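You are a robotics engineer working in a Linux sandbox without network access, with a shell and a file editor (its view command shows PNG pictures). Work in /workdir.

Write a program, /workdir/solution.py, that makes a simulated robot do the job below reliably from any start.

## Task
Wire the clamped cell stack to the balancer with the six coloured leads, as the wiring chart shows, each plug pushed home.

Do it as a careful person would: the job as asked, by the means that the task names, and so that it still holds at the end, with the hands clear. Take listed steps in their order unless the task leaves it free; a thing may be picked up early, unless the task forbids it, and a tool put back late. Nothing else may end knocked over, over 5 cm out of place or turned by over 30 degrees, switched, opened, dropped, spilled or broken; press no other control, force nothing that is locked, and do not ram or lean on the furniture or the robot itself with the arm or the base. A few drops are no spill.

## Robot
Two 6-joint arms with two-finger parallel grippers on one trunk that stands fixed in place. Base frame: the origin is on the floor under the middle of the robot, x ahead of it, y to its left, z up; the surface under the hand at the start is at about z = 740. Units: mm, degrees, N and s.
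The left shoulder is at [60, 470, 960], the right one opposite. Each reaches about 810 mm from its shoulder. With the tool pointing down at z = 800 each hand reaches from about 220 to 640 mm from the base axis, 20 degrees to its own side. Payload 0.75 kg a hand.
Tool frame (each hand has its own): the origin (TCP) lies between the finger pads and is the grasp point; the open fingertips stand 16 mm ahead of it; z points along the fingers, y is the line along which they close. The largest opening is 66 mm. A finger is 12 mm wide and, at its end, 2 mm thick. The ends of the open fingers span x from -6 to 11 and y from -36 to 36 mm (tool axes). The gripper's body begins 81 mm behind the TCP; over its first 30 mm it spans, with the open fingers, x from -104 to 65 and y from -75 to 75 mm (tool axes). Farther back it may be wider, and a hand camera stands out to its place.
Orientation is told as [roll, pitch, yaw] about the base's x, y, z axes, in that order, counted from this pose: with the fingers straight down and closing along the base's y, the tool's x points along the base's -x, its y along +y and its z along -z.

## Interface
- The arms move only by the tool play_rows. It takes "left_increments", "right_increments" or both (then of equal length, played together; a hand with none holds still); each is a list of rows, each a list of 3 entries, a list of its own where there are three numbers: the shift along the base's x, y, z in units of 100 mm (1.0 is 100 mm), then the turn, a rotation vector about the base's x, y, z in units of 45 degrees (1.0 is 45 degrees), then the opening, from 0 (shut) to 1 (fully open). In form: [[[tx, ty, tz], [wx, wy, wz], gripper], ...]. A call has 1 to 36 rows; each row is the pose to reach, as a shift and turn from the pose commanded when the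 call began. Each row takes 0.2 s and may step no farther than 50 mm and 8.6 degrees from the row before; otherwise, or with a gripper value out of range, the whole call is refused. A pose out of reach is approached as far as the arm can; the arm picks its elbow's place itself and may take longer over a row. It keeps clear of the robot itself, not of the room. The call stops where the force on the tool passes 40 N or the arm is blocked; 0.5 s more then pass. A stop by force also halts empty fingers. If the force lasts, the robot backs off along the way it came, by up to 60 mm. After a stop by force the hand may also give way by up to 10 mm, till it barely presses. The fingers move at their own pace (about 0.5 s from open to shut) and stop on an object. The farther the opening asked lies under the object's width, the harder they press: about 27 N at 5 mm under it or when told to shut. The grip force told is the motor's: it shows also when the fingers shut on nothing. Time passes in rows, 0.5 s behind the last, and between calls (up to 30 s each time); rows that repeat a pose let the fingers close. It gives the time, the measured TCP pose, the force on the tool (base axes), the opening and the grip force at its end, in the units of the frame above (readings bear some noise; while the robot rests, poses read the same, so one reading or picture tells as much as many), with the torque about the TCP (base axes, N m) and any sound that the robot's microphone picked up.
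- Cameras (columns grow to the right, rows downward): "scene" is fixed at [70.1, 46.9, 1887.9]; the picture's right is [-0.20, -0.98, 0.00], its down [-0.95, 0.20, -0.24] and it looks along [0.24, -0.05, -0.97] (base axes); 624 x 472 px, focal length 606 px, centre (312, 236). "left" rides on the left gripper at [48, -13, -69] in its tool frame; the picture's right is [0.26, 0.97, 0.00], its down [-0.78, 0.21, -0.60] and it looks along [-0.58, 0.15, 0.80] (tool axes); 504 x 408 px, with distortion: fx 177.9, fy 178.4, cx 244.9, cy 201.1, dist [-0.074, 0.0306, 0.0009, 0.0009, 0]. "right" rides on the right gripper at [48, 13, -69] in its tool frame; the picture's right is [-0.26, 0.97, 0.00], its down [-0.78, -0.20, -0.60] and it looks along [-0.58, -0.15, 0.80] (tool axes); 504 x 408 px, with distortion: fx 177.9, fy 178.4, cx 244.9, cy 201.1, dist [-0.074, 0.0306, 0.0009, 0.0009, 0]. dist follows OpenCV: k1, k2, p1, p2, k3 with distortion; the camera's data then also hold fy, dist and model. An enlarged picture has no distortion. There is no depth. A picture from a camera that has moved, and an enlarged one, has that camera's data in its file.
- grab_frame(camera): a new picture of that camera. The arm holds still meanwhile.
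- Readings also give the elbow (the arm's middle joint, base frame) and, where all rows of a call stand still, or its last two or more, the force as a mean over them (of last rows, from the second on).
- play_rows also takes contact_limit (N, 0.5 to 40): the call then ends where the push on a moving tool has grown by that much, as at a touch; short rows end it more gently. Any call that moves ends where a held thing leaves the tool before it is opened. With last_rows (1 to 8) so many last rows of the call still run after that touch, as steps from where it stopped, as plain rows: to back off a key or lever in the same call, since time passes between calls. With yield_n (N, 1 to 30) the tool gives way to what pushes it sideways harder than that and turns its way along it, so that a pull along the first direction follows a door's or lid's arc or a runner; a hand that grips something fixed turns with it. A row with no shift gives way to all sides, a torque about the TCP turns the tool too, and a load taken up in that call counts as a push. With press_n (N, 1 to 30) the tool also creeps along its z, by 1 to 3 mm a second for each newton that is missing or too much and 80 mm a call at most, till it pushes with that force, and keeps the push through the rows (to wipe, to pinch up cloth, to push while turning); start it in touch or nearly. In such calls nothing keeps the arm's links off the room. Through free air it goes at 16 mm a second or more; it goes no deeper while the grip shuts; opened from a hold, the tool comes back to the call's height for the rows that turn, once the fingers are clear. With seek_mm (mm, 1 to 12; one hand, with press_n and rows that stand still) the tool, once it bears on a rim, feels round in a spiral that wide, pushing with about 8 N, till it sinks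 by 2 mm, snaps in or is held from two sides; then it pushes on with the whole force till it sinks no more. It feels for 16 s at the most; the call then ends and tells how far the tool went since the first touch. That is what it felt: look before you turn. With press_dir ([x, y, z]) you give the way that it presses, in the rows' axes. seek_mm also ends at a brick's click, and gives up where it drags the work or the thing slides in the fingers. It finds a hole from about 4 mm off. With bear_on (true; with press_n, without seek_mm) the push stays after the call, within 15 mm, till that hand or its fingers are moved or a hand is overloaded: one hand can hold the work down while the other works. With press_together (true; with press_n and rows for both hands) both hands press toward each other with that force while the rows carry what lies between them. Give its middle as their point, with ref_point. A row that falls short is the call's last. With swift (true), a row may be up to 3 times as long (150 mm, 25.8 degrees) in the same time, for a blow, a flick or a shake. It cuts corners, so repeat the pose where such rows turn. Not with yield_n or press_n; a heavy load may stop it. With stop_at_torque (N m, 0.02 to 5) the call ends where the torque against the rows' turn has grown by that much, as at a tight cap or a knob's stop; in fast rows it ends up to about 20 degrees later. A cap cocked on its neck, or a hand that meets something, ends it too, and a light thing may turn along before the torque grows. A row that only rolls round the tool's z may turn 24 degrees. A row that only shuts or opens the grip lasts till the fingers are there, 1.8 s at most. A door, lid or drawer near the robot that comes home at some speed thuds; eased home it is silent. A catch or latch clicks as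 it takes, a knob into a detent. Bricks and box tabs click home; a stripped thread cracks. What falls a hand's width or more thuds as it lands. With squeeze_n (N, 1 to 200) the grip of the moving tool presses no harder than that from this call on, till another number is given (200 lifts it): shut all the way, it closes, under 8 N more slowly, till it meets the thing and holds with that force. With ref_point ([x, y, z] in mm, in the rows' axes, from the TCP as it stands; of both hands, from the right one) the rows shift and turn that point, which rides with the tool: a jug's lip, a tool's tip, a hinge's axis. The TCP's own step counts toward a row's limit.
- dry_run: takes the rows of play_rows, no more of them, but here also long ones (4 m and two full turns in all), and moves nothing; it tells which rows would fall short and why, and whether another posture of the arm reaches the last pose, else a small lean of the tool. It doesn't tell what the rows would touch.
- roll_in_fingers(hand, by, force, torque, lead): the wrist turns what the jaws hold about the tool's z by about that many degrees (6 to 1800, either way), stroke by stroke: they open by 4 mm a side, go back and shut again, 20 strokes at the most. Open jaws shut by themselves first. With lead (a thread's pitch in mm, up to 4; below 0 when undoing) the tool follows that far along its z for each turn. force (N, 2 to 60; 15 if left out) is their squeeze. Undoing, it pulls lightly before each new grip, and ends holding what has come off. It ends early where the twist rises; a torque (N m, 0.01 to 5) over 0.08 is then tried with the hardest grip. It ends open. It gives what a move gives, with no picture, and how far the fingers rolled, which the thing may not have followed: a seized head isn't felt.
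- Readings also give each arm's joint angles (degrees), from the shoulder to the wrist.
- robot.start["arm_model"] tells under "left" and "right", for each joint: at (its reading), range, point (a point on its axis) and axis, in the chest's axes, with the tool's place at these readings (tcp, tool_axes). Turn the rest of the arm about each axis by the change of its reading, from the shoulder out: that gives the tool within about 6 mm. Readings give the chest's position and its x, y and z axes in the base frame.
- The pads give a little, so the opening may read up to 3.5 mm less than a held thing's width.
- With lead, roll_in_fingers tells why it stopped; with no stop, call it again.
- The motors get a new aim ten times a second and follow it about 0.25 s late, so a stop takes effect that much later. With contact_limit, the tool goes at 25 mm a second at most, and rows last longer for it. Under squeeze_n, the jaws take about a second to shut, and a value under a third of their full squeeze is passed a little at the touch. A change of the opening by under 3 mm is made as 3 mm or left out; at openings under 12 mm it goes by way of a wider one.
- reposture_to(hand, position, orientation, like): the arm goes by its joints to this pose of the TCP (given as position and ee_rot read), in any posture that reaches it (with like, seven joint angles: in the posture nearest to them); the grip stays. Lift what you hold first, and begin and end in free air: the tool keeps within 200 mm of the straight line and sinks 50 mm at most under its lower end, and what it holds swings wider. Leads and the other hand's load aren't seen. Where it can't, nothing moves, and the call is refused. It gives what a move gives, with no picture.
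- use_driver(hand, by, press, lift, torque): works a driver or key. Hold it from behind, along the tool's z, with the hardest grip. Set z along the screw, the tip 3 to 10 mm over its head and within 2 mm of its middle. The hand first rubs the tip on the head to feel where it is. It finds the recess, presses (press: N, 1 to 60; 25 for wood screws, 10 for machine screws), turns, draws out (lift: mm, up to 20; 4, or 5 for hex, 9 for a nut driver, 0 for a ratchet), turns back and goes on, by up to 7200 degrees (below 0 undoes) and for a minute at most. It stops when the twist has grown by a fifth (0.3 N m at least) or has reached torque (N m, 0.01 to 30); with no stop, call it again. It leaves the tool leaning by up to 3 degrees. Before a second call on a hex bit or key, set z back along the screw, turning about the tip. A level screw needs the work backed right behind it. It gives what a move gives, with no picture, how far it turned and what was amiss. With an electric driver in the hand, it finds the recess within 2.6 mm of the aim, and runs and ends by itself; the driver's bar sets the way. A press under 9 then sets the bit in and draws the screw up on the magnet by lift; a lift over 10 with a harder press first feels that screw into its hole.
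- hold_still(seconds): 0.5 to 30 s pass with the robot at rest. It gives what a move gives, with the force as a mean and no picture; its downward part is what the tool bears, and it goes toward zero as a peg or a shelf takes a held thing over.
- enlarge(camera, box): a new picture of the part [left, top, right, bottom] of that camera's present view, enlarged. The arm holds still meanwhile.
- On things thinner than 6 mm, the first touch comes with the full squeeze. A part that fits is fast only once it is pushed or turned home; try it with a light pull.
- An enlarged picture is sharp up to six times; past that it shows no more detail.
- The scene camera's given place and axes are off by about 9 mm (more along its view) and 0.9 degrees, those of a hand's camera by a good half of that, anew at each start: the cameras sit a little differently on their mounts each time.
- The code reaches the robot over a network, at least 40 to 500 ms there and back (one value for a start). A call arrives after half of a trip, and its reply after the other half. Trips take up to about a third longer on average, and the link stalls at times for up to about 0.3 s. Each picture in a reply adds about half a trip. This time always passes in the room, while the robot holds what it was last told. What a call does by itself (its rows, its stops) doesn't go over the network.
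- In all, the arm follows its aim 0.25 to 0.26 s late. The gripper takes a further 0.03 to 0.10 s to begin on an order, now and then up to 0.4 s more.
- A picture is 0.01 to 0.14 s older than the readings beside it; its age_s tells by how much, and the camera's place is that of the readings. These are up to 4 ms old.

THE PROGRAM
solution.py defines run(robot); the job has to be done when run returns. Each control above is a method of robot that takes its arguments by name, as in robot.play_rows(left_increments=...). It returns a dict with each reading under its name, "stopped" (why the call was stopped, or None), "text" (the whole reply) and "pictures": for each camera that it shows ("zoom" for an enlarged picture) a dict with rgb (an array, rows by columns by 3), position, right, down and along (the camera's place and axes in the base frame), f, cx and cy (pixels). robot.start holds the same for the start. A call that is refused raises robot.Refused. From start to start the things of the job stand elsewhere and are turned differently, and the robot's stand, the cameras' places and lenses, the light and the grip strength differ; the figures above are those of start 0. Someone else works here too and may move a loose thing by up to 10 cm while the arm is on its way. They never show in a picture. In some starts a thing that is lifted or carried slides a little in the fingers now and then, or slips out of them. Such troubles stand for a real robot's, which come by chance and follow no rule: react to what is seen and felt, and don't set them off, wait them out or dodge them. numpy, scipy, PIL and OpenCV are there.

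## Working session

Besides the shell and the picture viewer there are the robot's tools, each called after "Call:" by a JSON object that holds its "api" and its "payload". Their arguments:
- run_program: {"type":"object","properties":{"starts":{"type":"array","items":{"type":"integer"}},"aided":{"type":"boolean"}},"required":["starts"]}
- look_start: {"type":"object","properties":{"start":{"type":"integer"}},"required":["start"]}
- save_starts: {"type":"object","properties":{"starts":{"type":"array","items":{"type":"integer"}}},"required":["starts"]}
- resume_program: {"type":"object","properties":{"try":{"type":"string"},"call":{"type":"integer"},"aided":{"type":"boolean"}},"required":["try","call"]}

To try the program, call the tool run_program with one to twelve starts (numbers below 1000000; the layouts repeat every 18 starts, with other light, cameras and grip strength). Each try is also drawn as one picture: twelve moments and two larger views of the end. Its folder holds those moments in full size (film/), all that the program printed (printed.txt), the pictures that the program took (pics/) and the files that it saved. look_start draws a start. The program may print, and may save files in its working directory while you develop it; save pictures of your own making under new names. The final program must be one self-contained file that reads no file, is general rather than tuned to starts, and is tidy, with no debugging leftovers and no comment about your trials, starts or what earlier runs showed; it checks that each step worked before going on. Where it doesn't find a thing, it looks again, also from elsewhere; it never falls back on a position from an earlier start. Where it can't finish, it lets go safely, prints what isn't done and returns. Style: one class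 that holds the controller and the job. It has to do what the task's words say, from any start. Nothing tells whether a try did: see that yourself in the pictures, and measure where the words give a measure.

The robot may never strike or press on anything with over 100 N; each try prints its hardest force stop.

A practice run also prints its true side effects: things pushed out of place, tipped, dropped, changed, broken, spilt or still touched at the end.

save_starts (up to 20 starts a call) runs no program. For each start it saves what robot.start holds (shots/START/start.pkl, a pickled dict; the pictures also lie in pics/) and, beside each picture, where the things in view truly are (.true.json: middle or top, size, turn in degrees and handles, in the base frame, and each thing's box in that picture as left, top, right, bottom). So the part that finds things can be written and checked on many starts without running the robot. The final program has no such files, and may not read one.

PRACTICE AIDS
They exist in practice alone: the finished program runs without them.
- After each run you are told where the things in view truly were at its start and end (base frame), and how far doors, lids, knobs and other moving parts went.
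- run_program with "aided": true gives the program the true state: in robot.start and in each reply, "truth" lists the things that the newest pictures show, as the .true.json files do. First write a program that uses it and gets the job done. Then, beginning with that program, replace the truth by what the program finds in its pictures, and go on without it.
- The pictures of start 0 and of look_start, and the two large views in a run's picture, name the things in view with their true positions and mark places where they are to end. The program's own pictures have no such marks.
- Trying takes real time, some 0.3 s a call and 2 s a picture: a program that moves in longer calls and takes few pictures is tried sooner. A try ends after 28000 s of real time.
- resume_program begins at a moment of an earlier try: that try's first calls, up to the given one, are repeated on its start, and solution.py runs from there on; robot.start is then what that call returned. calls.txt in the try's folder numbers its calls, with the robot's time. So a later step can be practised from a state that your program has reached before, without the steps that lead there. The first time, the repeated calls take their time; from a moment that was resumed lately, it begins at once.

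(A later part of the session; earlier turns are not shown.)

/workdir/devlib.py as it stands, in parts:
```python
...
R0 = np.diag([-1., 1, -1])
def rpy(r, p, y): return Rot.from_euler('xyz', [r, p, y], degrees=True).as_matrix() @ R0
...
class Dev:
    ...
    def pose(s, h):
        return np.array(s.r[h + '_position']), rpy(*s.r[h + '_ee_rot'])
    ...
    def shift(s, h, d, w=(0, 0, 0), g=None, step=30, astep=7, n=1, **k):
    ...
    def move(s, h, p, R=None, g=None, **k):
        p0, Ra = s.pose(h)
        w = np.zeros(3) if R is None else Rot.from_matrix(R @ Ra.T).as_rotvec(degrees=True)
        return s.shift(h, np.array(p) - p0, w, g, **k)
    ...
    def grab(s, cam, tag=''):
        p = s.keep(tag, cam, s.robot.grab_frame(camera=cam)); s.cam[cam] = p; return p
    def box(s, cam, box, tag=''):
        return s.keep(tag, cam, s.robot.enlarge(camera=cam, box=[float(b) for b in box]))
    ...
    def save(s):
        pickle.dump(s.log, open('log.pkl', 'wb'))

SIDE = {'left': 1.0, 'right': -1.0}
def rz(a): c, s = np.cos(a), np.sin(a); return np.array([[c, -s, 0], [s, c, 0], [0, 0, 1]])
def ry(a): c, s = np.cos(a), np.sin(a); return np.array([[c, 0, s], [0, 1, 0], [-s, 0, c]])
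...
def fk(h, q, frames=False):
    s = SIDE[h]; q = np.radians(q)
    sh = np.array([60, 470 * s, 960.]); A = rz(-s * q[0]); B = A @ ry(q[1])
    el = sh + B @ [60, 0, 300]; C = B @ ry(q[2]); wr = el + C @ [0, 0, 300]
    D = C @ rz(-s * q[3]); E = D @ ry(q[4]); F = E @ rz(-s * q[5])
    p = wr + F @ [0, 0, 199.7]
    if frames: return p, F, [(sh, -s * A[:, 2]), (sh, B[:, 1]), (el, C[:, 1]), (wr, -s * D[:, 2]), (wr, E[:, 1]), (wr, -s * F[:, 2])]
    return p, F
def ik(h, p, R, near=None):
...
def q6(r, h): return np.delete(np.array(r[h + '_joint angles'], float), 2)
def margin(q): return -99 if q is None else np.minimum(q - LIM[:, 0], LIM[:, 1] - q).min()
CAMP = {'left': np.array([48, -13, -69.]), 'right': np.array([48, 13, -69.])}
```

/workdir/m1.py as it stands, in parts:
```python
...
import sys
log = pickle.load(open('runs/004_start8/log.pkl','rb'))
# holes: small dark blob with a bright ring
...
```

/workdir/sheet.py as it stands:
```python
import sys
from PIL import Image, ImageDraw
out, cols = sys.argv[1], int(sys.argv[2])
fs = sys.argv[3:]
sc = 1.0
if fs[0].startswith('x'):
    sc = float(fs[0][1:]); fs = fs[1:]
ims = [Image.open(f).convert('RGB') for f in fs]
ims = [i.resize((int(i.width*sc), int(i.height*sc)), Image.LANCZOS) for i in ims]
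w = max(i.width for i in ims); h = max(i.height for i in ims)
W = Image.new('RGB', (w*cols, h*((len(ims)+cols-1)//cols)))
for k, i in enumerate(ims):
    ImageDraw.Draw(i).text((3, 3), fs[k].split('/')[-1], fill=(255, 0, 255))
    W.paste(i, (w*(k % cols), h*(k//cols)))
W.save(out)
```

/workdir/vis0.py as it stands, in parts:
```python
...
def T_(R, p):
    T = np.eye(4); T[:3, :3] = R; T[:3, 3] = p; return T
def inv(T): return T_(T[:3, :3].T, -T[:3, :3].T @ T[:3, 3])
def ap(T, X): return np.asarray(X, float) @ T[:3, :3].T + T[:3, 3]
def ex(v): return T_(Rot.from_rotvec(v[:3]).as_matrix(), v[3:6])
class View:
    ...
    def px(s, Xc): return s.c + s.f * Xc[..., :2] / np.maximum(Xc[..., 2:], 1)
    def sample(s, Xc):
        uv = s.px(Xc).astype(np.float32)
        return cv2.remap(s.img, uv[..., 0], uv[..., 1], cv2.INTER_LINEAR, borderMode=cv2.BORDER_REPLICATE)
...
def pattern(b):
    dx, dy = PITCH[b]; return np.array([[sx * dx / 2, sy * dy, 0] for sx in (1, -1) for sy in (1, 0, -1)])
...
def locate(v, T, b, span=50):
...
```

```bash
cd /workdir; cat > m3.py <<'EOF'
from vis0 import *
out=pickle.load(open('tmp/cal.pkl','rb'))
def grav(h,q):
    p,F,J=fk(h,q,True); wr=J[3][0]; el=J[2][0]; sh=J[1][0]
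    ms=[(1,(sh+el)/2,0.8),(2,(el+wr)/2,0.7),(5,wr+F@[-10,0,80],0.9)]
    return np.array([sum(m*9.81e-3*np.cross(c-J[j][0],[0,0,-1])@J[j][1] for l,c,m in ms if l>=j) for j in range(6)])
def jac(h,q):
    p,F,J=fk(h,q,True); return np.array([np.r_[np.cross(a,p-o)/1000,a] for o,a in J]).T
for st in (8,3):
  for h,b in (('right','bal'),('left','stack')):
    S=[r for r in out[st] if r[1]=='scene' and r[2]==b][0]; B=S[4]@S[3][0]; B=T_(np.eye(3),[B[0,3],B[1,3],{'bal':780,'stack':859}[b]])
    D=[r for r in out[st] if r[1]==h and r[2]==b and len(r[3][1])>=5]
    Q=[];M=[];tau=[]
    for r in D:
        rd=r[7]; Tt=T_(rpy(*rd[h+'_ee_rot']),rd[h+'_position']); M.append(inv(Tt)@r[4]); q=ik(h,Tt[:3,3],Tt[:3,:3],q6(rd,h)); Q.append(q)
        tau.append(jac(h,q).T@np.r_[rd[h+'_force'],rd[h+'_torque']])
    print(st,h,len(D),'mount sd',np.std([m[:3,3] for m in M],0))
    G=[grav(h,q) for q in Q]; M0=M[0]
    def res(x,mask):
        x=x*mask; o=[]
        for r,q,g,t in zip(D,Q,G,tau):
            qq=q+x[:6]+x[6:12]*g+x[12:18]*np.tanh(t/0.1)+x[30:36]*np.sin(np.radians(q))+x[36:42]*np.cos(np.radians(q))
            p,F=fk(h,qq); Tc=T_(F,p)@M0@ex(np.r_[np.radians(x[18:21]),x[21:24]])
            E=inv(r[3][0])@inv(Tc)@B@ex(np.r_[np.radians(x[24:27]),x[27:30]])
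            tcp=ap(inv(r[3][0])@inv(M0),[0,0,0])
            o.append(np.r_[ap(E,tcp)-tcp,3*Rot.from_matrix(E[:3,:3]).as_rotvec(degrees=True)])
        return np.r_[np.ravel(o),x*np.r_[[.1]*6,[.5]*6,[.5]*6,[1]*3,[.1]*3,[1]*3,[.03]*3,[.1]*12]]
    for name,idx in (('off',[(0,6),(18,30)]),('off+grav',[(0,12),(18,30)]),('+backlash',[(0,30)]),('+sin',[(0,42)])):
        mask=np.zeros(42)
        for a,c in idx: mask[a:c]=1
        r=least_squares(res,np.zeros(42),args=(mask,)); e=r.fun[:-42].reshape(-1,6)
        print('  ',name,np.sqrt((e**2).mean(0))/[1,1,1,3,3,3],'off',r.x[:6],'g',r.x[6:12],'bl',r.x[12:18],'cam',r.x[18:24],'box',r.x[24:30], r.x[30:] if name=='+sin' else '')
EOF
time python3 m3.py
```

```text
8 right 30 mount sd [0.5  0.61 0.42]
   off [0.48 0.51 0.43 0.15 0.16 0.18] off [ 0.72  0.15 -0.23 -2.06 -0.36 -3.58] g [19.12 22.27 15.17 16.97 -2.18 20.18] bl [  8.94 -22.21  -2.2   -3.82   1.92  13.26] cam [-0.32  0.05  0.01 -2.04  1.82  6.01] box [ -0.16   0.     0.11   4.35 -15.56   5.67] 
   off+grav [0.47 0.5  0.39 0.15 0.15 0.19] off [ 0.7  -0.52  0.21 -2.07 -0.2  -3.6 ] g [-0.    0.04 -0.13 -0.35  0.1   0.13] bl [ 8.36  3.45 11.19 -1.32 15.32  0.22] cam [-0.28  0.05  0.01 -2.19  1.98  5.4 ] box [  0.01  -0.17   0.11   4.53 -15.67   9.64] 
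   +backlash [0.43 0.38 0.38 0.15 0.16 0.15] off [ 0.68 -0.56  0.16 -2.11 -0.26 -3.62] g [-0.    0.04 -0.11 -0.52 -0.1   0.04] bl [-0.03  0.01 -0.04  0.   -0.01 -0.19] cam [-0.27  0.04  0.01 -2.33  1.87  5.66] box [  0.02  -0.25   0.11   5.16 -15.89   9.45] 
   +sin [0.4  0.37 0.36 0.15 0.16 0.14] off [-0.38 -0.5   0.16 -1.43 -0.76 -3.97] g [ 0.   -0.02  0.01  0.34  0.09  0.14] bl [-0.04  0.   -0.03  0.01 -0.02 -0.14] cam [-0.32  0.07  0.03 -2.32  2.02  5.67] box [  0.11  -0.33   0.12   5.95 -15.31   9.06] [ 0.66  0.4  -0.43  0.7   0.41  0.21  0.83  0.34 -0.14 -0.71 -0.12  0.36]
8 left 13 mount sd [0.57 0.44 0.67]
   off [0.29 0.41 0.5  0.1  0.1  0.12] off [ 0.87  0.15  0.03 -2.72  1.46 -3.74] g [ -0.82 -17.29 -44.34  -0.7  -26.8  -16.76] bl [15.82 -9.64 18.56 -6.46 -9.69 16.13] cam [ 0.11  0.15  0.18 -1.53  1.88 -7.3 ] box [-0.06  0.47  0.08 -2.44 -9.24  4.55] 
   off+grav [0.31 0.39 0.48 0.09 0.09 0.13] off [ 0.81 -0.22 -0.64 -2.66  1.52 -3.83] g [-0.    0.03  0.16 -0.29  0.07  0.11] bl [-4.73  3.65 -8.65 27.84 -1.28 26.21] cam [ 0.19  0.17  0.18 -1.16  2.07 -7.5 ] box [-0.14  0.47  0.07 -2.23 -8.58  6.43] 
   +backlash [0.32 0.35 0.38 0.11 0.09 0.09] off [ 0.76 -0.28 -0.85 -2.58  1.34 -3.86] g [ 0.    0.06  0.25 -0.26 -0.09  0.12] bl [-0.01 -0.04 -0.06  0.01  0.04 -0.14] cam [ 0.16  0.16  0.18 -1.12  1.37 -6.78] box [-0.17  0.54  0.07 -1.97 -9.    3.71] 
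   +sin [0.23 0.23 0.2  0.09 0.1  0.08] off [ 0.65 -2.46  1.91 -1.9   1.38 -3.89] g [-0.   -0.16 -0.28  0.24  0.19  0.01] bl [-0.02 -0.09 -0.05  0.01  0.09 -0.14] cam [ 0.14  0.16  0.17 -0.74 -0.99 -2.75] box [-0.32  0.57  0.06 -0.53 -8.77  0.82] [ 0.44  3.34 -0.41  0.63  0.09  0.09 -0.56  2.68 -1.31 -0.54 -0.51 -0.15]
3 right 24 mount sd [0.4  0.53 0.46]
   off [0.22 0.32 0.2  0.07 0.11 0.08] off [-0.15 -0.27 -0.06  0.2   0.35  0.  ] g [ 6.15  1.99 19.84  8.59 -8.24  8.11] bl [14.92 -2.61  0.86  0.28  5.24 10.41] cam [ 0.04 -0.22 -0.18  1.57 -5.15 -3.64] box [-0.29 -0.26  0.02  1.75 -1.73  6.56] 
   off+grav [0.21 0.31 0.18 0.07 0.1  0.08] off [-0.18 -0.61  0.26  0.21  0.43 -0.03] g [-0.    0.03 -0.07 -0.04 -0.08 -0.03] bl [-5.29 -6.57  6.86 17.22  5.82  4.09] cam [ 0.07 -0.21 -0.17  1.37 -5.05 -3.93] box [-0.25 -0.28  0.02  1.49 -2.27  7.86] 
   +backlash [0.21 0.26 0.19 0.07 0.1  0.05] off [-0.18 -0.6   0.27  0.2   0.38 -0.05] g [-0.    0.03 -0.07 -0.09 -0.22 -0.1 ] bl [-0.    0.   -0.    0.05 -0.02 -0.13] cam [ 0.09 -0.23 -0.18  1.31 -5.17 -3.89] box [-0.26 -0.28  0.02  1.51 -2.33  7.49] 
   +sin [0.21 0.23 0.16 0.07 0.09 0.06] off [-0.55 -0.81  0.08  0.02 -0.24 -0.14] g [ 0.    0.17 -0.04  0.11  0.06 -0.1 ] bl [-0.01 -0.    0.01  0.06 -0.03 -0.12] cam [ 0.07 -0.22 -0.18  1.16 -5.72 -2.98] box [-0.29 -0.23  0.03  2.23 -1.71  4.81] [ 0.21 -0.55 -0.15  0.12  0.72  0.07  0.32 -0.2  -0.55  0.21 -0.3   0.08]
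3 left 30 mount sd [0.53 0.31 0.4 ]
   off [0.3  0.23 0.28 0.08 0.1  0.11] off [ 0.8  -0.2  -0.17 -2.48  0.34 -1.4 ] g [ -9.41 -35.31   5.4  -12.2    0.99   0.83] bl [ -5.58   7.94  10.67  20.03  18.09 -10.12] cam [  0.17   0.18   0.11   4.72  -2.91 -13.29] box [-0.19 -0.22 -0.02  2.13  1.86  6.57] 
   off+grav [0.29 0.22 0.27 0.09 0.1  0.11] off [ 0.79 -0.42 -0.51 -2.5   0.39 -1.41] g [-0.    0.03  0.12  0.12 -0.09 -0.11] bl [ -1.77 -11.74   9.71  11.95 -42.66  -1.5 ] cam [  0.18   0.17   0.09   4.85  -3.05 -13.2 ] box [-0.09 -0.13 -0.02  1.75  2.67  5.71] 
   +backlash [0.27 0.19 0.2  0.09 0.1  0.07] off [ 0.79 -0.35 -0.98 -2.48  0.32 -1.4 ] g [-0.    0.05  0.25  0.21 -0.26 -0.17] bl [ 0.01  0.   -0.05  0.02  0.01 -0.13] cam [  0.18   0.17   0.09   4.94  -3.45 -12.62] box [-0.   -0.03 -0.02  1.84  2.6   3.09] 
   +sin [0.24 0.19 0.19 0.08 0.09 0.07] off [ 1.38 -0.51 -0.32 -2.71 -0.84 -1.41] g [ 0.   -0.04  0.15  0.75 -0.13 -0.12] bl [ 0.01 -0.   -0.03  0.02  0.01 -0.13] cam [  0.17   0.17   0.1    4.75  -3.37 -12.57] box [-0.04 -0.05 -0.01  2.37  1.34  2.3 ] [-0.52  0.89 -0.39  0.45  1.16  0.02 -0.29  0.78 -0.47  0.25  0.02  0.05]
real	0m15.643s
user	0m27.093s
sys	0m0.048s
```

```bash
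cd /workdir; cat > m4.py <<'EOF'
from vis0 import *
log = pickle.load(open('runs/004_start8/log.pkl','rb'))
def rect(v,c,hx,hy,res):
    X,Y=np.meshgrid(np.arange(hx,-hx,-res),np.arange(hy,-hy,-res),indexing='ij')
    im=v.sample(ap(inv(v.T),np.stack([X+c[0],Y+c[1],0*X+c[2]],-1))).astype(np.uint8)
    for k in range(-int(hx)//10*10,int(hx)+1,10):
        r=int((hx-k)/res); cv2.line(im,(0,r),(25,r),(255,0,255),1); cv2.putText(im,str(int(c[0]+k)),(26,r+4),0,.4,(255,0,255))
    for k in range(-int(hy)//10*10,int(hy)+1,10):
        r=int((hy-k)/res); cv2.line(im,(r,0),(r,25),(255,0,255),1); cv2.putText(im,str(int(c[1]+k)),(r-12,36),0,.4,(255,0,255))
    return im
ims=[rect(View(log[1]),[400,360,746.5],50,40,.125),rect(View(log[6]),[320,-380,746.5],50,40,.125),rect(View(log[2]),[400,260,746.5],50,40,.125)]
cv2.imwrite('tmp/a.png',np.hstack(ims)[...,::-1])
EOF
python3 m4.py
```

```text
(no output)
```

View /workdir/tmp/a.png

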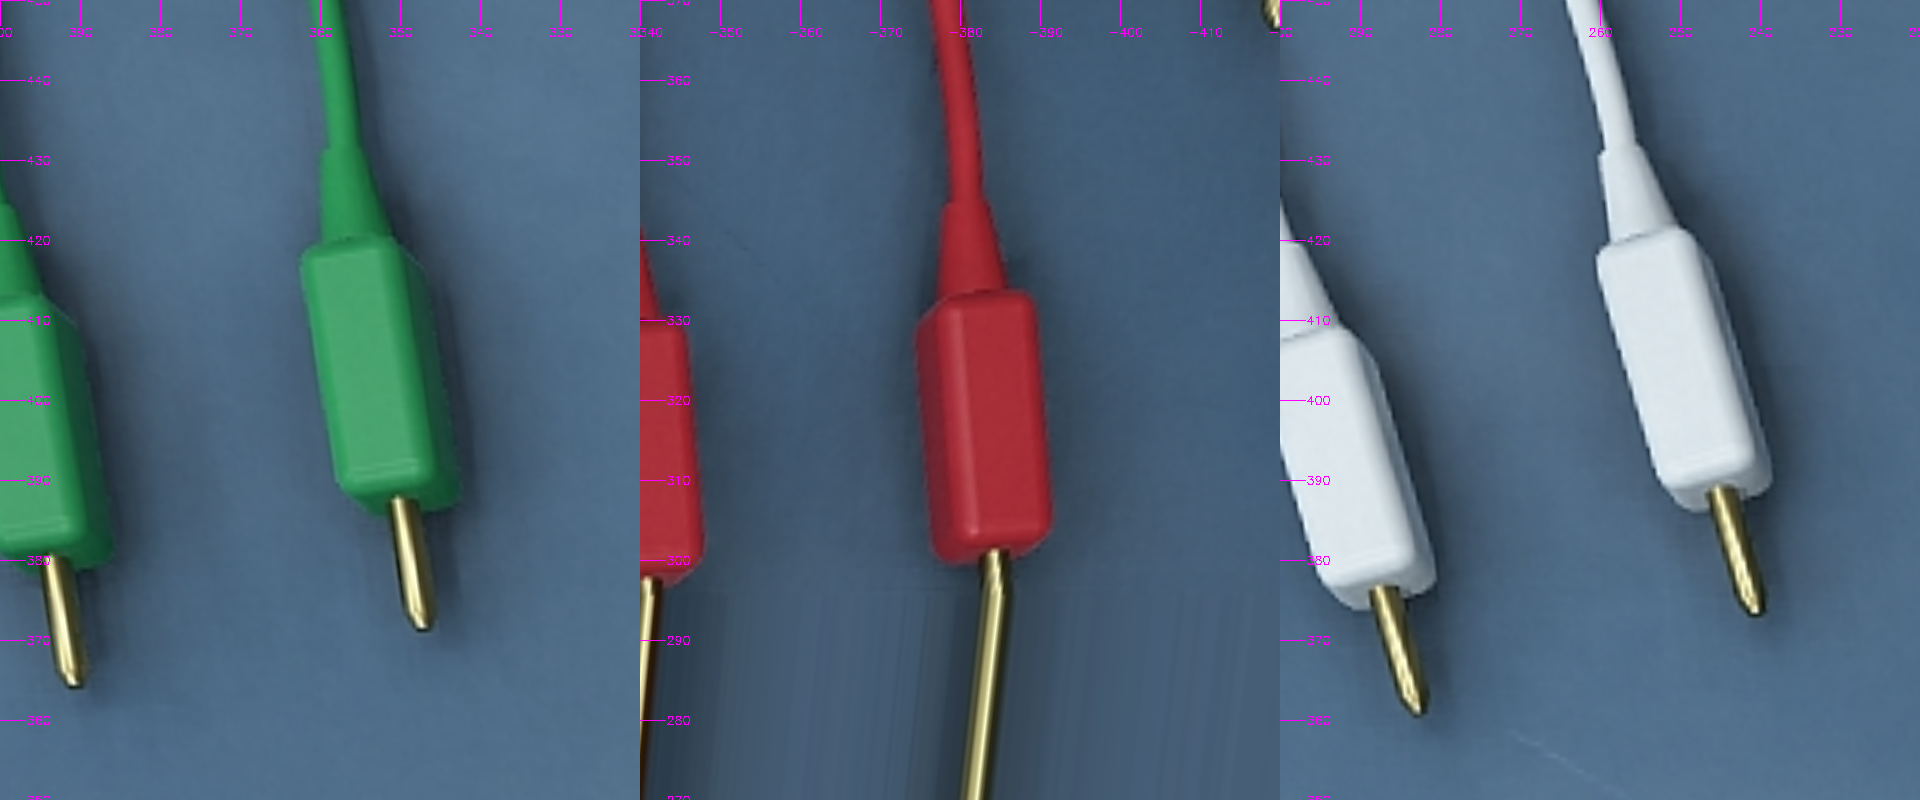

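```bash
cd /workdir; cat > m5.py <<'EOF'
from vis0 import *
out=pickle.load(open('tmp/cal.pkl','rb'))
for st in (8,3):
  for h,b in (('right','bal'),('left','stack')):
    S=[r for r in out[st] if r[1]=='scene' and r[2]==b][0]; B=S[4]@S[3][0]; B=T_(np.eye(3),[B[0,3],B[1,3],{'bal':780,'stack':859}[b]])
    D=[r for r in out[st] if r[1]==h and r[2]==b and len(r[3][1])>=5]
    M=[inv(T_(rpy(*r[7][h+'_ee_rot']),r[7][h+'_position']))@r[4] for r in D]
    M0=T_(Rot.from_matrix([m[:3,:3] for m in M]).mean().as_matrix(),np.mean([m[:3,3] for m in M],0))
    print(st,h,M0[:3,3],np.round(M0[:3,:3].T,4).tolist())
    for mode in ('pose','cam','joints'):
      Q=[]
      for r in D:
        rd=r[7]; Tt=T_(rpy(*rd[h+'_ee_rot']),rd[h+'_position']) if mode=='pose' else r[4]@inv(M0); Q.append(ik(h,Tt[:3,3],Tt[:3,:3],q6(rd,h)) if mode!='joints' else q6(rd,h))
      def res(x):
        o=[]
        for r,q in zip(D,Q):
            p,F=fk(h,q+x[:6]); Tc=T_(F,p)@M0@ex(np.r_[np.radians(x[6:9]),x[9:12]])
            E=inv(r[3][0])@inv(Tc)@B@ex(np.r_[0,0,np.radians(x[12]),x[13:16]])
            tcp=ap(inv(r[3][0])@inv(M0),[0,0,0])
            o.append(np.r_[ap(E,tcp)-tcp,3*Rot.from_matrix(E[:3,:3]).as_rotvec(degrees=True)])
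        return np.r_[np.ravel(o),x*np.r_[[.1]*6,[1]*3,[.03]*3,[1],[.01]*3]]
      r=least_squares(res,np.zeros(16)); e=r.fun[:-16].reshape(-1,6)
      print('  ',mode,np.sqrt((e**2).mean(0))/[1,1,1,3,3,3],'off',r.x[:6],'cam',r.x[6:12],'box',r.x[12],B[:3,3]+r.x[13:16])
EOF
time python3 m5.py
```

```text
8 right [ 48.84  12.8  -69.66] [[-0.2577, 0.9662, 0.0007], [-0.7752, -0.2063, -0.5971], [-0.5768, -0.1545, 0.8022]]
   pose [0.49 0.51 0.46 0.16 0.15 0.19] off [ 0.61  0.05 -0.23 -2.01 -0.35 -3.95] cam [-0.23  0.12  0.04 -1.16  2.04  6.74] box 0.006780646324355125 [ 434.76 -167.42  786.44]
   cam [0.25 0.22 0.18 0.09 0.08 0.03] off [ 0.57  0.16 -0.29 -2.05 -0.46 -3.97] cam [-0.18  0.13  0.05 -1.22  1.39  6.04] box 0.007079630819482548 [ 434.38 -167.62  785.91]
   joints [0.46 0.5  0.43 0.16 0.14 0.19] off [ 0.61  0.   -0.2  -2.   -0.34 -3.91] cam [-0.28  0.12  0.04 -0.99  1.96  6.97] box 0.006600193245637988 [ 434.87 -167.09  786.29]
8 left [ 47.7  -13.37 -68.89] [[0.256, 0.9667, -0.0001], [-0.7754, 0.2052, -0.5972], [-0.5773, 0.1529, 0.8021]]
   pose [0.36 0.46 0.54 0.13 0.09 0.12] off [ 0.97 -0.04 -0.07 -2.96  1.6  -3.88] cam [-0.02  0.2   0.2  -2.34  2.74 -7.91] box 0.017041890637883153 [432.79  38.3  867.54]
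   cam [0.27 0.22 0.39 0.08 0.05 0.05] off [ 0.99  0.31 -0.02 -2.85  1.19 -3.79] cam [-0.1   0.27  0.25 -3.16  1.25 -6.46] box 0.018291593697082564 [433.41  35.96 862.31]
   joints [0.45 0.6  0.74 0.16 0.12 0.12] off [ 0.96 -0.1  -0.01 -2.94  1.59 -3.83] cam [-0.12  0.18  0.18 -2.52  2.55 -7.79] box 0.017174841259779403 [432.73  38.04 867.35]
3 right [ 46.56  12.27 -69.4 ] [[-0.2572, 0.9664, 0.0003], [-0.7756, -0.2062, -0.5966], [-0.5765, -0.1537, 0.8025]]
   pose [0.28 0.32 0.42 0.1  0.12 0.09] off [-0.17 -0.28 -0.07  0.38  0.36  0.14] cam [ 0.18 -0.06 -0.04  0.89 -5.13 -4.01] box 0.002713406743984792 [ 431.73 -115.39  786.71]
   cam [0.28 0.21 0.35 0.1  0.08 0.04] off [-0.15 -0.11 -0.18  0.36  0.23  0.17] cam [ 0.23 -0.09 -0.07  0.96 -4.44 -3.02] box 0.003018187887575482 [ 433.47 -114.58  785.67]
   joints [0.38 0.38 0.52 0.09 0.13 0.1 ] off [-0.13 -0.34 -0.04  0.36  0.38  0.21] cam [ 0.15 -0.07 -0.05  1.05 -5.24 -3.83] box 0.0020063755311206417 [ 431.71 -114.92  786.71]
3 left [ 47.77 -12.14 -68.79] [[0.2555, 0.9668, 0.0014], [-0.7758, 0.2059, -0.5965], [-0.577, 0.1513, 0.8026]]
   pose [0.31 0.23 0.29 0.08 0.11 0.11] off [ 0.78  0.03 -0.15 -2.45  0.31 -1.53] cam [  0.27   0.17   0.14   4.57  -1.95 -12.96] box 0.005074970884925978 [436.41  87.48 863.02]
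   cam [0.17 0.17 0.12 0.05 0.05 0.03] off [ 0.75  0.12 -0.17 -2.42  0.13 -1.56] cam [  0.34   0.21   0.17   5.3   -2.4  -12.14] box 0.0039069966955893945 [437.61  87.65 861.53]
   joints [0.4  0.29 0.42 0.08 0.12 0.13] off [ 0.82 -0.01 -0.13 -2.42  0.35 -1.47] cam [  0.19   0.19   0.16   4.41  -2.13 -12.68] box 0.005942016116870196 [436.22  86.97 862.84]
real	0m4.834s
user	0m4.975s
sys	0m0.040s
```

```bash
cd /workdir; cat > cal0.py <<'EOF'
from vis0 import *
MOUNT = {h: T_(Rot.from_matrix(np.array([[.2565 * s, .9665, 0], [-.7755, .2058 * s, -.5968], [-.5769, .1532 * s, .8023]]).T).as_matrix(), [47.9, -12.8 * s, -69.1]) for h, s in SIDE.items()}
TOP = {'stack': 864., 'bal': 786.}
IDX = {'left': 0, 'right': 12, 'stack': 24, 'bal': 28, 'scene': 32}
SIG = np.r_[np.tile([1, .5, .5, 2.5, 2, 4, .35, .35, .35, 4, 4, 8], 2), np.tile([100, 100, 5, 5], 2), .6, .6, .6, 7, 7, 12]
def exd(v): return ex(np.r_[np.radians(v[:3]), v[3:6]])
class Rig(Dev):
    def __init__(s, robot):
        super().__init__(robot); s.x = np.zeros(38); s.obs = []; s.base = {}; s.out = open('out.txt', 'w')
    def p(s, *a): print(*a, file=s.out, flush=True)
    def say(s, h, tag=''):
        r = s.r; T = s.tool(h)
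        s.p(tag, 't', r['time_s'], T[:3, 3], Rot.from_matrix(T[:3, :3] @ R0).as_euler('xyz', degrees=True), 'F', r[h + '_force'], 'op', r[h + '_opening'], r[h + '_gripper_force'], 'q', q6(r, h), r['stopped'] or '', r.get('sound', ''))
    def boxT(s, b, x=None):
        v = (s.x if x is None else x)[IDX[b]:IDX[b] + 4]; return T_(rz(np.radians(v[3])), s.base[b] + v[:3])
    def camT(s, cam, key, x=None):
        x = s.x if x is None else x; i = IDX[cam]
        if cam == 'scene': return key @ exd(x[i:i + 6])
        p, F = fk(cam, key + x[i:i + 6]); return T_(F, p) @ MOUNT[cam] @ exd(x[i + 6:i + 12])
    def mount(s, h): return MOUNT[h] @ exd(s.x[IDX[h] + 6:IDX[h] + 12])
    def tool(s, h):
        p, R = s.pose(h); q = ik(h, p, R, q6(s.r, h))
        if q is None: q = q6(s.r, h)
        p, F = fk(h, q + s.x[IDX[h]:IDX[h] + 6]); return T_(F, p)
    def to_read(s, h, T):
        q = ik(h, T[:3, 3], T[:3, :3], q6(s.r, h)); return fk(h, q - s.x[IDX[h]:IDX[h] + 6])
    def goto(s, h, T, tol=None, tries=4, **k):
        p, R = s.to_read(h, T); s.move(h, p, R, **k)
        for _ in range(tries if tol else 0):
            e = np.linalg.norm(p - s.pose(h)[0]); s.p('   goto err', p - s.pose(h)[0])
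            if e < tol or s.r['stopped']: break
            s.move(h, p, R)
    def look(s, cam, X, k, tag=''):
        if cam == 'scene': T = s.camT(cam, View(s.cam[cam]).T)
        else: T = s.tool(cam) @ s.mount(cam)
        c = s.cam[cam]; H, W = c['rgb'].shape[:2]; d = ap(inv(T), X); n = d[:2] / d[2]
        if 'dist' in c:
            r2 = n @ n; n = n * (1 + c['dist'][0] * r2 + c['dist'][1] * r2 * r2)
        u, v = n * c['f'] + [c['cx'], c['cy']]; w, h = W / 2 / k, H / 2 / k
        u = np.clip(u, w, W - w); v = np.clip(v, h, H - h)
        p = s.box(cam, [u - w, v - h, u + w, v + h], tag); v = View(p); v.cam = cam
        if cam == 'scene': v.key = v.T
        else:
            Tt = v.T @ inv(MOUNT[cam]); v.key = ik(cam, Tt[:3, 3], Tt[:3, :3], q6(s.r, cam))
            if v.key is None: v.key = q6(s.r, cam)
        v.W = s.camT(cam, v.key); p['W'] = v.W; p['tool'] = {h: s.tool(h) for h in SIDE}; p['mount'] = {h: s.mount(h) for h in SIDE}
        return v
    def see_box(s, v, b, span):
        T = inv(s.camT(v.cam, v.key)) @ s.boxT(b); uv = v.px(T[:3, 3])
        if not (0 < uv[0] < v.rgb.shape[1] and 0 < uv[1] < v.rgb.shape[0]): return None
        r = locate(v, T, b, span)
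        if r is None or r[3] > 0.3: return None
        T, P, uv = r[:3]
        f = lambda d: v.px(ap(exd(d) @ T, P)).ravel()
        J = np.array([(f(np.eye(6)[i] * 1e-3) - f(np.zeros(6))) / 1e-3 for i in range(6)]).T * ([.07] * 3 + [.3] * 3 if v.cam != 'scene' else 0)
        Wt = np.linalg.inv(np.linalg.cholesky(J @ J.T + np.eye(len(J)) * 0.1 ** 2))
        s.obs.append((v.cam, v.key, v.f, v.c, b, P, uv, Wt)); return T
    def solve(s):
        def res(x):
            o = [x / SIG]
            for cam, key, f, c, b, P, uv, Wt in s.obs:
                X = ap(inv(s.camT(cam, key, x)) @ s.boxT(b, x), P); o.append(Wt @ (c + f * X[:, :2] / X[:, 2:] - uv).ravel())
            return np.concatenate(o)
        r = least_squares(res, s.x, x_scale=SIG, max_nfev=6); s.x = r.x; s.cov = np.linalg.inv(r.jac.T @ r.jac)
        return np.sqrt(np.mean(r.fun ** 2))
    def calibrate(s, n=12):
        s.move('left', [300, 430, 1050], g=0); s.move('right', [300, -430, 1050], g=0)
        for b, g in (('stack', [440, 20]), ('bal', [430, -180])):
            s.base[b] = np.r_[g, TOP[b]]; v = s.look('scene', s.base[b], 3)
            T = s.see_box(v, b, 90); s.base[b][:2] = (v.W @ T)[:2, 3]
        s.solve(); rng = np.random.default_rng(2)
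        for h, b in (('right', 'bal'), ('left', 'stack')):
            k = 0
            while k < n:
                X = s.boxT(b)[:3, 3]
                R = rpy(rng.uniform(-20, 20), rng.uniform(-45, 40), rng.uniform(-70, 70) - 30 * SIDE[h])
                look = R @ np.array([-.25, rng.uniform(-.5, .5), .93]); look /= np.linalg.norm(look)
                p = X - look * rng.uniform(170, 330) - R @ CAMP[h]; q = ik(h, p, R)
                if margin(q) < 8 or q[2] < 25 or p[2] < 910 or p[0] > 480 or p[0] < 220 or q[4] < 20 or look[2] > -.6: continue
                k += 1; s.move(h, p, R); v = s.look(h, X, 2.2, 'cal')
                ok = [s.see_box(v, bb, 50 if k < 3 else 15) is not None for bb in TOP]
                if k in (1, 2, 4, n): s.p(h, k, ok, s.solve())
            s.move(h, [300, 430 * SIDE[h], 1050], rpy(0, 0, 0))
        s.p('x', s.x, '\nsd', np.sqrt(np.diag(s.cov)), [s.boxT(b)[:3, 3] for b in TOP])
        pickle.dump((s.x, s.base, s.obs), open('cal.pkl', 'wb'))
    def load(s, path): s.x, s.base, s.obs = pickle.load(open(path, 'rb'))
def frame(z, y, p):
    z = np.array(z, float); z /= np.linalg.norm(z); y = np.array(y, float); y -= z * (y @ z); y /= np.linalg.norm(y)
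    return T_(np.c_[np.cross(y, z), y, z], p)
def up(T, d): T = T.copy(); T[:3, 3] += d; return T
EOF
cat > mk.sh <<'EOF'
#!/bin/bash
cat devlib.py vis0.py cal0.py "$@" | grep -v "^from devlib\|^from vis0\|^from cal0" > solution.py
EOF
chmod +x mk.sh
cat > e3.py <<'EOF'
def run(robot):
    d = Rig(robot); d.calibrate(); d.grab('scene'); d.save()
EOF
./mk.sh e3.py
```

```text
(no output)
```

Call:
{"api": "run_program", "payload": {"starts": [8], "aided": true}}

```text
start 8: the program ran to its end; ended at 86 s after 55 calls; force stops 0; side effects: none; picture: runs/006_start8/film.png
truly, at the start (base frame, mm): green lead middle [541.0, 384.0, 743.0]; green plug middle [397.0, 382.0, 746.0], turned -80.0 degrees; green plug middle [404.0, 339.0, 746.0], turned -80.0 degrees; white lead middle [536.0, 297.0, 743.0]; white plug middle [393.0, 278.0, 746.0], turned -74.0 degrees; white plug middle [405.0, 236.0, 746.0], turned -74.0 degrees; black lead middle [460.0, 155.0, 743.0]; black plug middle [337.0, 163.0, 746.0], turned -112.0 degrees; black plug middle [321.0, 122.0, 746.0], turned -112.0 degrees; blue lead middle [438.0, -282.0, 743.0]; blue plug middle [295.0, -262.0, 746.0], turned -89.0 degrees; blue plug middle [295.0, -306.0, 746.0], turned -89.0 degrees; red lead middle [460.0, -365.0, 743.0]; red plug middle [315.0, -355.0, 746.0], turned -85.0 degrees; red plug middle [319.0, -399.0, 746.0], turned -85.0 degrees; yellow lead middle [545.0, -458.0, 743.0]
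truly, at the end (base frame, mm): green lead middle [541.0, 384.0, 743.0]; green plug middle [397.0, 382.0, 746.0], turned -80.0 degrees; green plug middle [404.0, 339.0, 746.0], turned -80.0 degrees; white lead middle [536.0, 297.0, 743.0]; white plug middle [393.0, 278.0, 746.0], turned -74.0 degrees; white plug middle [405.0, 236.0, 746.0], turned -74.0 degrees; black lead middle [460.0, 155.0, 743.0]; black plug middle [337.0, 163.0, 746.0], turned -112.0 degrees; black plug middle [321.0, 122.0, 746.0], turned -112.0 degrees; blue lead middle [438.0, -282.0, 743.0]; blue plug middle [295.0, -262.0, 746.0], turned -89.0 degrees; blue plug middle [295.0, -306.0, 746.0], turned -89.0 degrees; red lead middle [460.0, -365.0, 743.0]; red plug middle [315.0, -355.0, 746.0], turned -85.0 degrees; red plug middle [319.0, -399.0, 746.0], turned -85.0 degrees; yellow lead middle [545.0, -458.0, 743.0]
```

```bash
cd /workdir; cat runs/006_start8/out.txt; tail -2 runs/006_start8/calls.txt
```

```text
right 1 [False, True] 0.29822408746115325
right 2 [False, True] 0.3070142793621327
right 4 [False, True] 0.3567994716549311
right 12 [False, True] 0.414284421487362
left 1 [True, False] 0.43021195200064494
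left 2 [True, True] 0.4449454357773515
left 4 [True, False] 0.5041492627557096
left 12 [True, False] 0.5922816863706184
x [  0.57   0.41  -0.09  -2.74   1.1   -3.99  -0.12   0.2    0.22  -3.44   0.75  -6.33   1.18   0.24  -0.36  -1.98  -0.55  -3.64  -0.16   0.02  -0.02  -0.69   1.     6.94   1.53 -10.4   -2.76   0.23
   1.86 -11.27  -1.1    0.26   0.06   0.56  -0.38   0.31  -1.84  -2.79] 
sd [0.04 0.08 0.1  0.04 0.06 0.35 0.04 0.21 0.28 0.39 0.25 0.3  0.06 0.08 0.09 0.03 0.06 0.36 0.05 0.21 0.28 0.35 0.33 0.33 0.4  0.38 0.49 0.05 0.39 0.38 0.51 0.06 0.1  0.09 0.05 1.63 1.9  0.67] [array([436.13,  37.25, 861.24]), array([ 431.76, -162.97,  784.9 ])]
54 85.3 s play_rows
55 85.6 s grab_frame
```

```bash
cd /workdir; cat >> cal0.py <<'EOF'
def plug_axis(t):
    a = np.radians(t['yaw'] - 90); return np.array([np.cos(a), np.sin(a), 0])
def grasp_pose(c, a, pitch, ahead=14.0):
    th = np.radians(pitch); z = a * np.sin(th) + np.array([0, 0, -np.cos(th)])
    return frame(z, np.cross(a, [0, 0, 1]), c - z * ahead)
def aim(h, X, frm):
    z = np.array(X, float) - frm; z /= np.linalg.norm(z); x = np.cross([0, 0, 1], z); x /= np.linalg.norm(x)
    C = T_(np.c_[x, np.cross(z, x), z], frm) @ T_(ry(0) @ Rot.from_euler('x', -22, degrees=True).as_matrix(), [0, 0, 0])
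    return C @ inv(MOUNT[h])
EOF
cat > e4.py <<'EOF'
def run(robot):
    d = Rig(robot); d.cam = pickle.load(open('/workdir/shots/8/start.pkl','rb'))['pictures']; d.load('/workdir/runs/006_start8/cal.pkl')
    d.r = robot.hold_still(seconds=0.5)
    h = 'left'
    a = plug_axis({'yaw': -74}); c = np.array([405, 236, 746.5]) - 2 * a
    G = grasp_pose(c, a, 45); d.p(G, ik(h, G[:3, 3], G[:3, :3]))
    d.goto('right', T_(rpy(0, -30, 70), [330, -120, 950]))
    d.goto(h, up(G, [0, 0, 80]), g=0.42); d.say(h)
    d.goto(h, up(G, [0, 0, 20]), tol=0.8); d.say(h)
    d.look(h, c, 3, 'pre')
    d.goto(h, G, tol=0.8, step=4); d.say(h)
    d.look(h, c, 3, 'at'); d.look('scene', c + [50, 0, 50], 3)
    d.shift(h, [0, 0, 0], g=0, n=4); d.say(h, 'shut')
    d.look(h, c, 3, 'shut')
    d.shift(h, [0, 0, 160], step=15); d.say(h, 'up')
    d.look(h, c + [0, 0, 160], 3, 'up')
    S = ap(d.boxT('stack'), pattern('stack')[1])
    H = inv(G) @ frame(a, G[:3, 1], c + 32 * a)
    I = frame([0, 0, -1], rz(np.radians(0)) @ [0, 1, 0], S) @ inv(H)
    d.p(I, ik(h, I[:3, 3], I[:3, :3]))
    d.goto(h, up(I, [0, 0, 60]), step=15, astep=5); d.say(h)
    d.look('scene', S, 2.5); d.look('right', S + [0, 0, 60], 1.8)
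    d.goto(h, up(I, [0, 0, 5]), tol=0.6, step=10); d.say(h)
    d.look(h, S, 1.6); d.look(h, S + [0, 0, 20], 4); d.look('right', S + [0, 0, 20], 6)
    d.save()
EOF
./mk.sh e4.py
```

```text
(no output)
```

Call:
{"api": "resume_program", "payload": {"try": "006_start8", "call": 55, "aided": true}}

```text
start 8: the program ran to its end; ended at 125 s after 31 calls; force stops 0; side effects: wi white lead b is still touched; picture: runs/007_start8/film.png
truly, at the start (base frame, mm): green lead middle [541.0, 384.0, 743.0]; green plug middle [397.0, 382.0, 746.0], turned -80.0 degrees; green plug middle [404.0, 339.0, 746.0], turned -80.0 degrees; white lead middle [536.0, 297.0, 743.0]; white plug middle [393.0, 278.0, 746.0], turned -74.0 degrees; white plug middle [405.0, 236.0, 746.0], turned -74.0 degrees; black lead middle [460.0, 155.0, 743.0]; black plug middle [337.0, 163.0, 746.0], turned -112.0 degrees; black plug middle [321.0, 122.0, 746.0], turned -112.0 degrees; blue lead middle [438.0, -282.0, 743.0]; blue plug middle [295.0, -262.0, 746.0], turned -89.0 degrees; blue plug middle [295.0, -306.0, 746.0], turned -89.0 degrees; red lead middle [460.0, -365.0, 743.0]; red plug middle [315.0, -355.0, 746.0], turned -85.0 degrees; red plug middle [319.0, -399.0, 746.0], turned -85.0 degrees; yellow lead middle [545.0, -458.0, 743.0]
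truly, at the end (base frame, mm): green lead middle [541.0, 384.0, 743.0]; green plug middle [397.0, 382.0, 746.0], turned -80.0 degrees; green plug middle [404.0, 339.0, 746.0], turned -80.0 degrees; white lead middle [499.0, 115.0, 812.0]; white plug middle [392.0, 278.0, 746.0], turned -133.0 degrees; white plug middle [466.0, 35.0, 891.0], turned -90.0 degrees; black lead middle [460.0, 155.0, 743.0]; black plug middle [337.0, 163.0, 746.0], turned -112.0 degrees; black plug middle [321.0, 122.0, 746.0], turned -112.0 degrees; blue lead middle [438.0, -282.0, 743.0]; blue plug middle [295.0, -262.0, 746.0], turned -89.0 degrees; blue plug middle [295.0, -306.0, 746.0], turned -89.0 degrees; red lead middle [460.0, -365.0, 743.0]; red plug middle [315.0, -355.0, 746.0], turned -85.0 degrees; red plug middle [319.0, -399.0, 746.0], turned -85.0 degrees; yellow lead middle [545.0, -458.0, 743.0]
```

```bash
cd /workdir; cat runs/007_start8/out.txt; python3 sheet.py tmp/a.png 4 x0.9 $(ls runs/007_start8/pics/*.png | tail -10)
```

```text
[[ -0.68  -0.28  -0.68 416.44]
 [ -0.19   0.96  -0.19 239.28]
 [  0.71  -0.    -0.71 756.4 ]
 [  0.     0.     0.     1.  ]] [21.29 57.11 68.55 25.39 92.57 29.52]
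 t 93.1 [413.04 246.84 835.81] [ 0.75 44.77 16.65] F [-9.4, 4.7, 1.5] op 28.1 0.1 q [20.2 46.5 71.9 27.7 98.  36.5]  
   goto err [0.9  0.58 0.  ]
   goto err [-0.3   2.48  1.2 ]
   goto err [-0.4   2.38  1.3 ]
   goto err [1.1  1.18 2.1 ]
 t 98.9 [415.12 240.61 774.45] [ 0.2  45.36 16.09] F [0.2, -0.1, -1.2] op 28.1 0.0 q [20.7 54.6 69.3 28.2 93.2 34.1]  
   goto err [ 0.52 -0.57 -7.28]
   goto err [ 0.72 -0.87  0.52]
   goto err [-0.88 -0.27  0.72]
   goto err [-1.08 -0.27  0.72]
 t 105.3 [417.89 239.33 755.16] [-0.29 44.76 15.82] F [2.1, -1.2, 0.7] op 28.1 0.1 q [20.6 57.  68.3 28.1 91.3 33.3]  
shut t 108.1 [417.62 240.24 755.09] [-0.09 44.77 15.82] F [-4.3, 0.3, 2.5] op 11.9 32.7 q [20.6 57.  68.4 28.  91.4 33.3]  
up t 111.7 [420.37 239.78 903.61] [ 1.65 45.6  17.53] F [-0.3, 0.3, -4.9] op 11.9 33.6 q [ 20.6  43.   65.   29.4 108.1  42.1]  
[[ -0.71  -0.     0.71 456.23]
 [ -0.     1.    -0.    37.37]
 [ -0.71   0.    -0.71 903.13]
 [  0.     0.     0.     1.  ]] [ 59.48  36.7   76.95 -50.41  52.23  86.72]
 t 116.6 [456.4   38.17 968.51] [  2.24 -45.03  -2.91] F [-5.4, 9.8, -0.2] op 11.9 33.1 q [ 58.9  31.9  71.7 -42.8  57.7  79.9]  
   goto err [-1.96  3.96 -5.92]
   goto err [ 0.24  1.76 -0.22]
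   goto err [ 0.34 -0.64  0.68]
   goto err [ 0.74 -1.24  1.28]
 t 123.8 [454.92  38.29 906.28] [  0.58 -44.87  -0.52] F [-2.8, 3.6, 0.2] op 11.9 33.2 q [ 59.   36.   77.  -47.2  51.7  89.8]  
```

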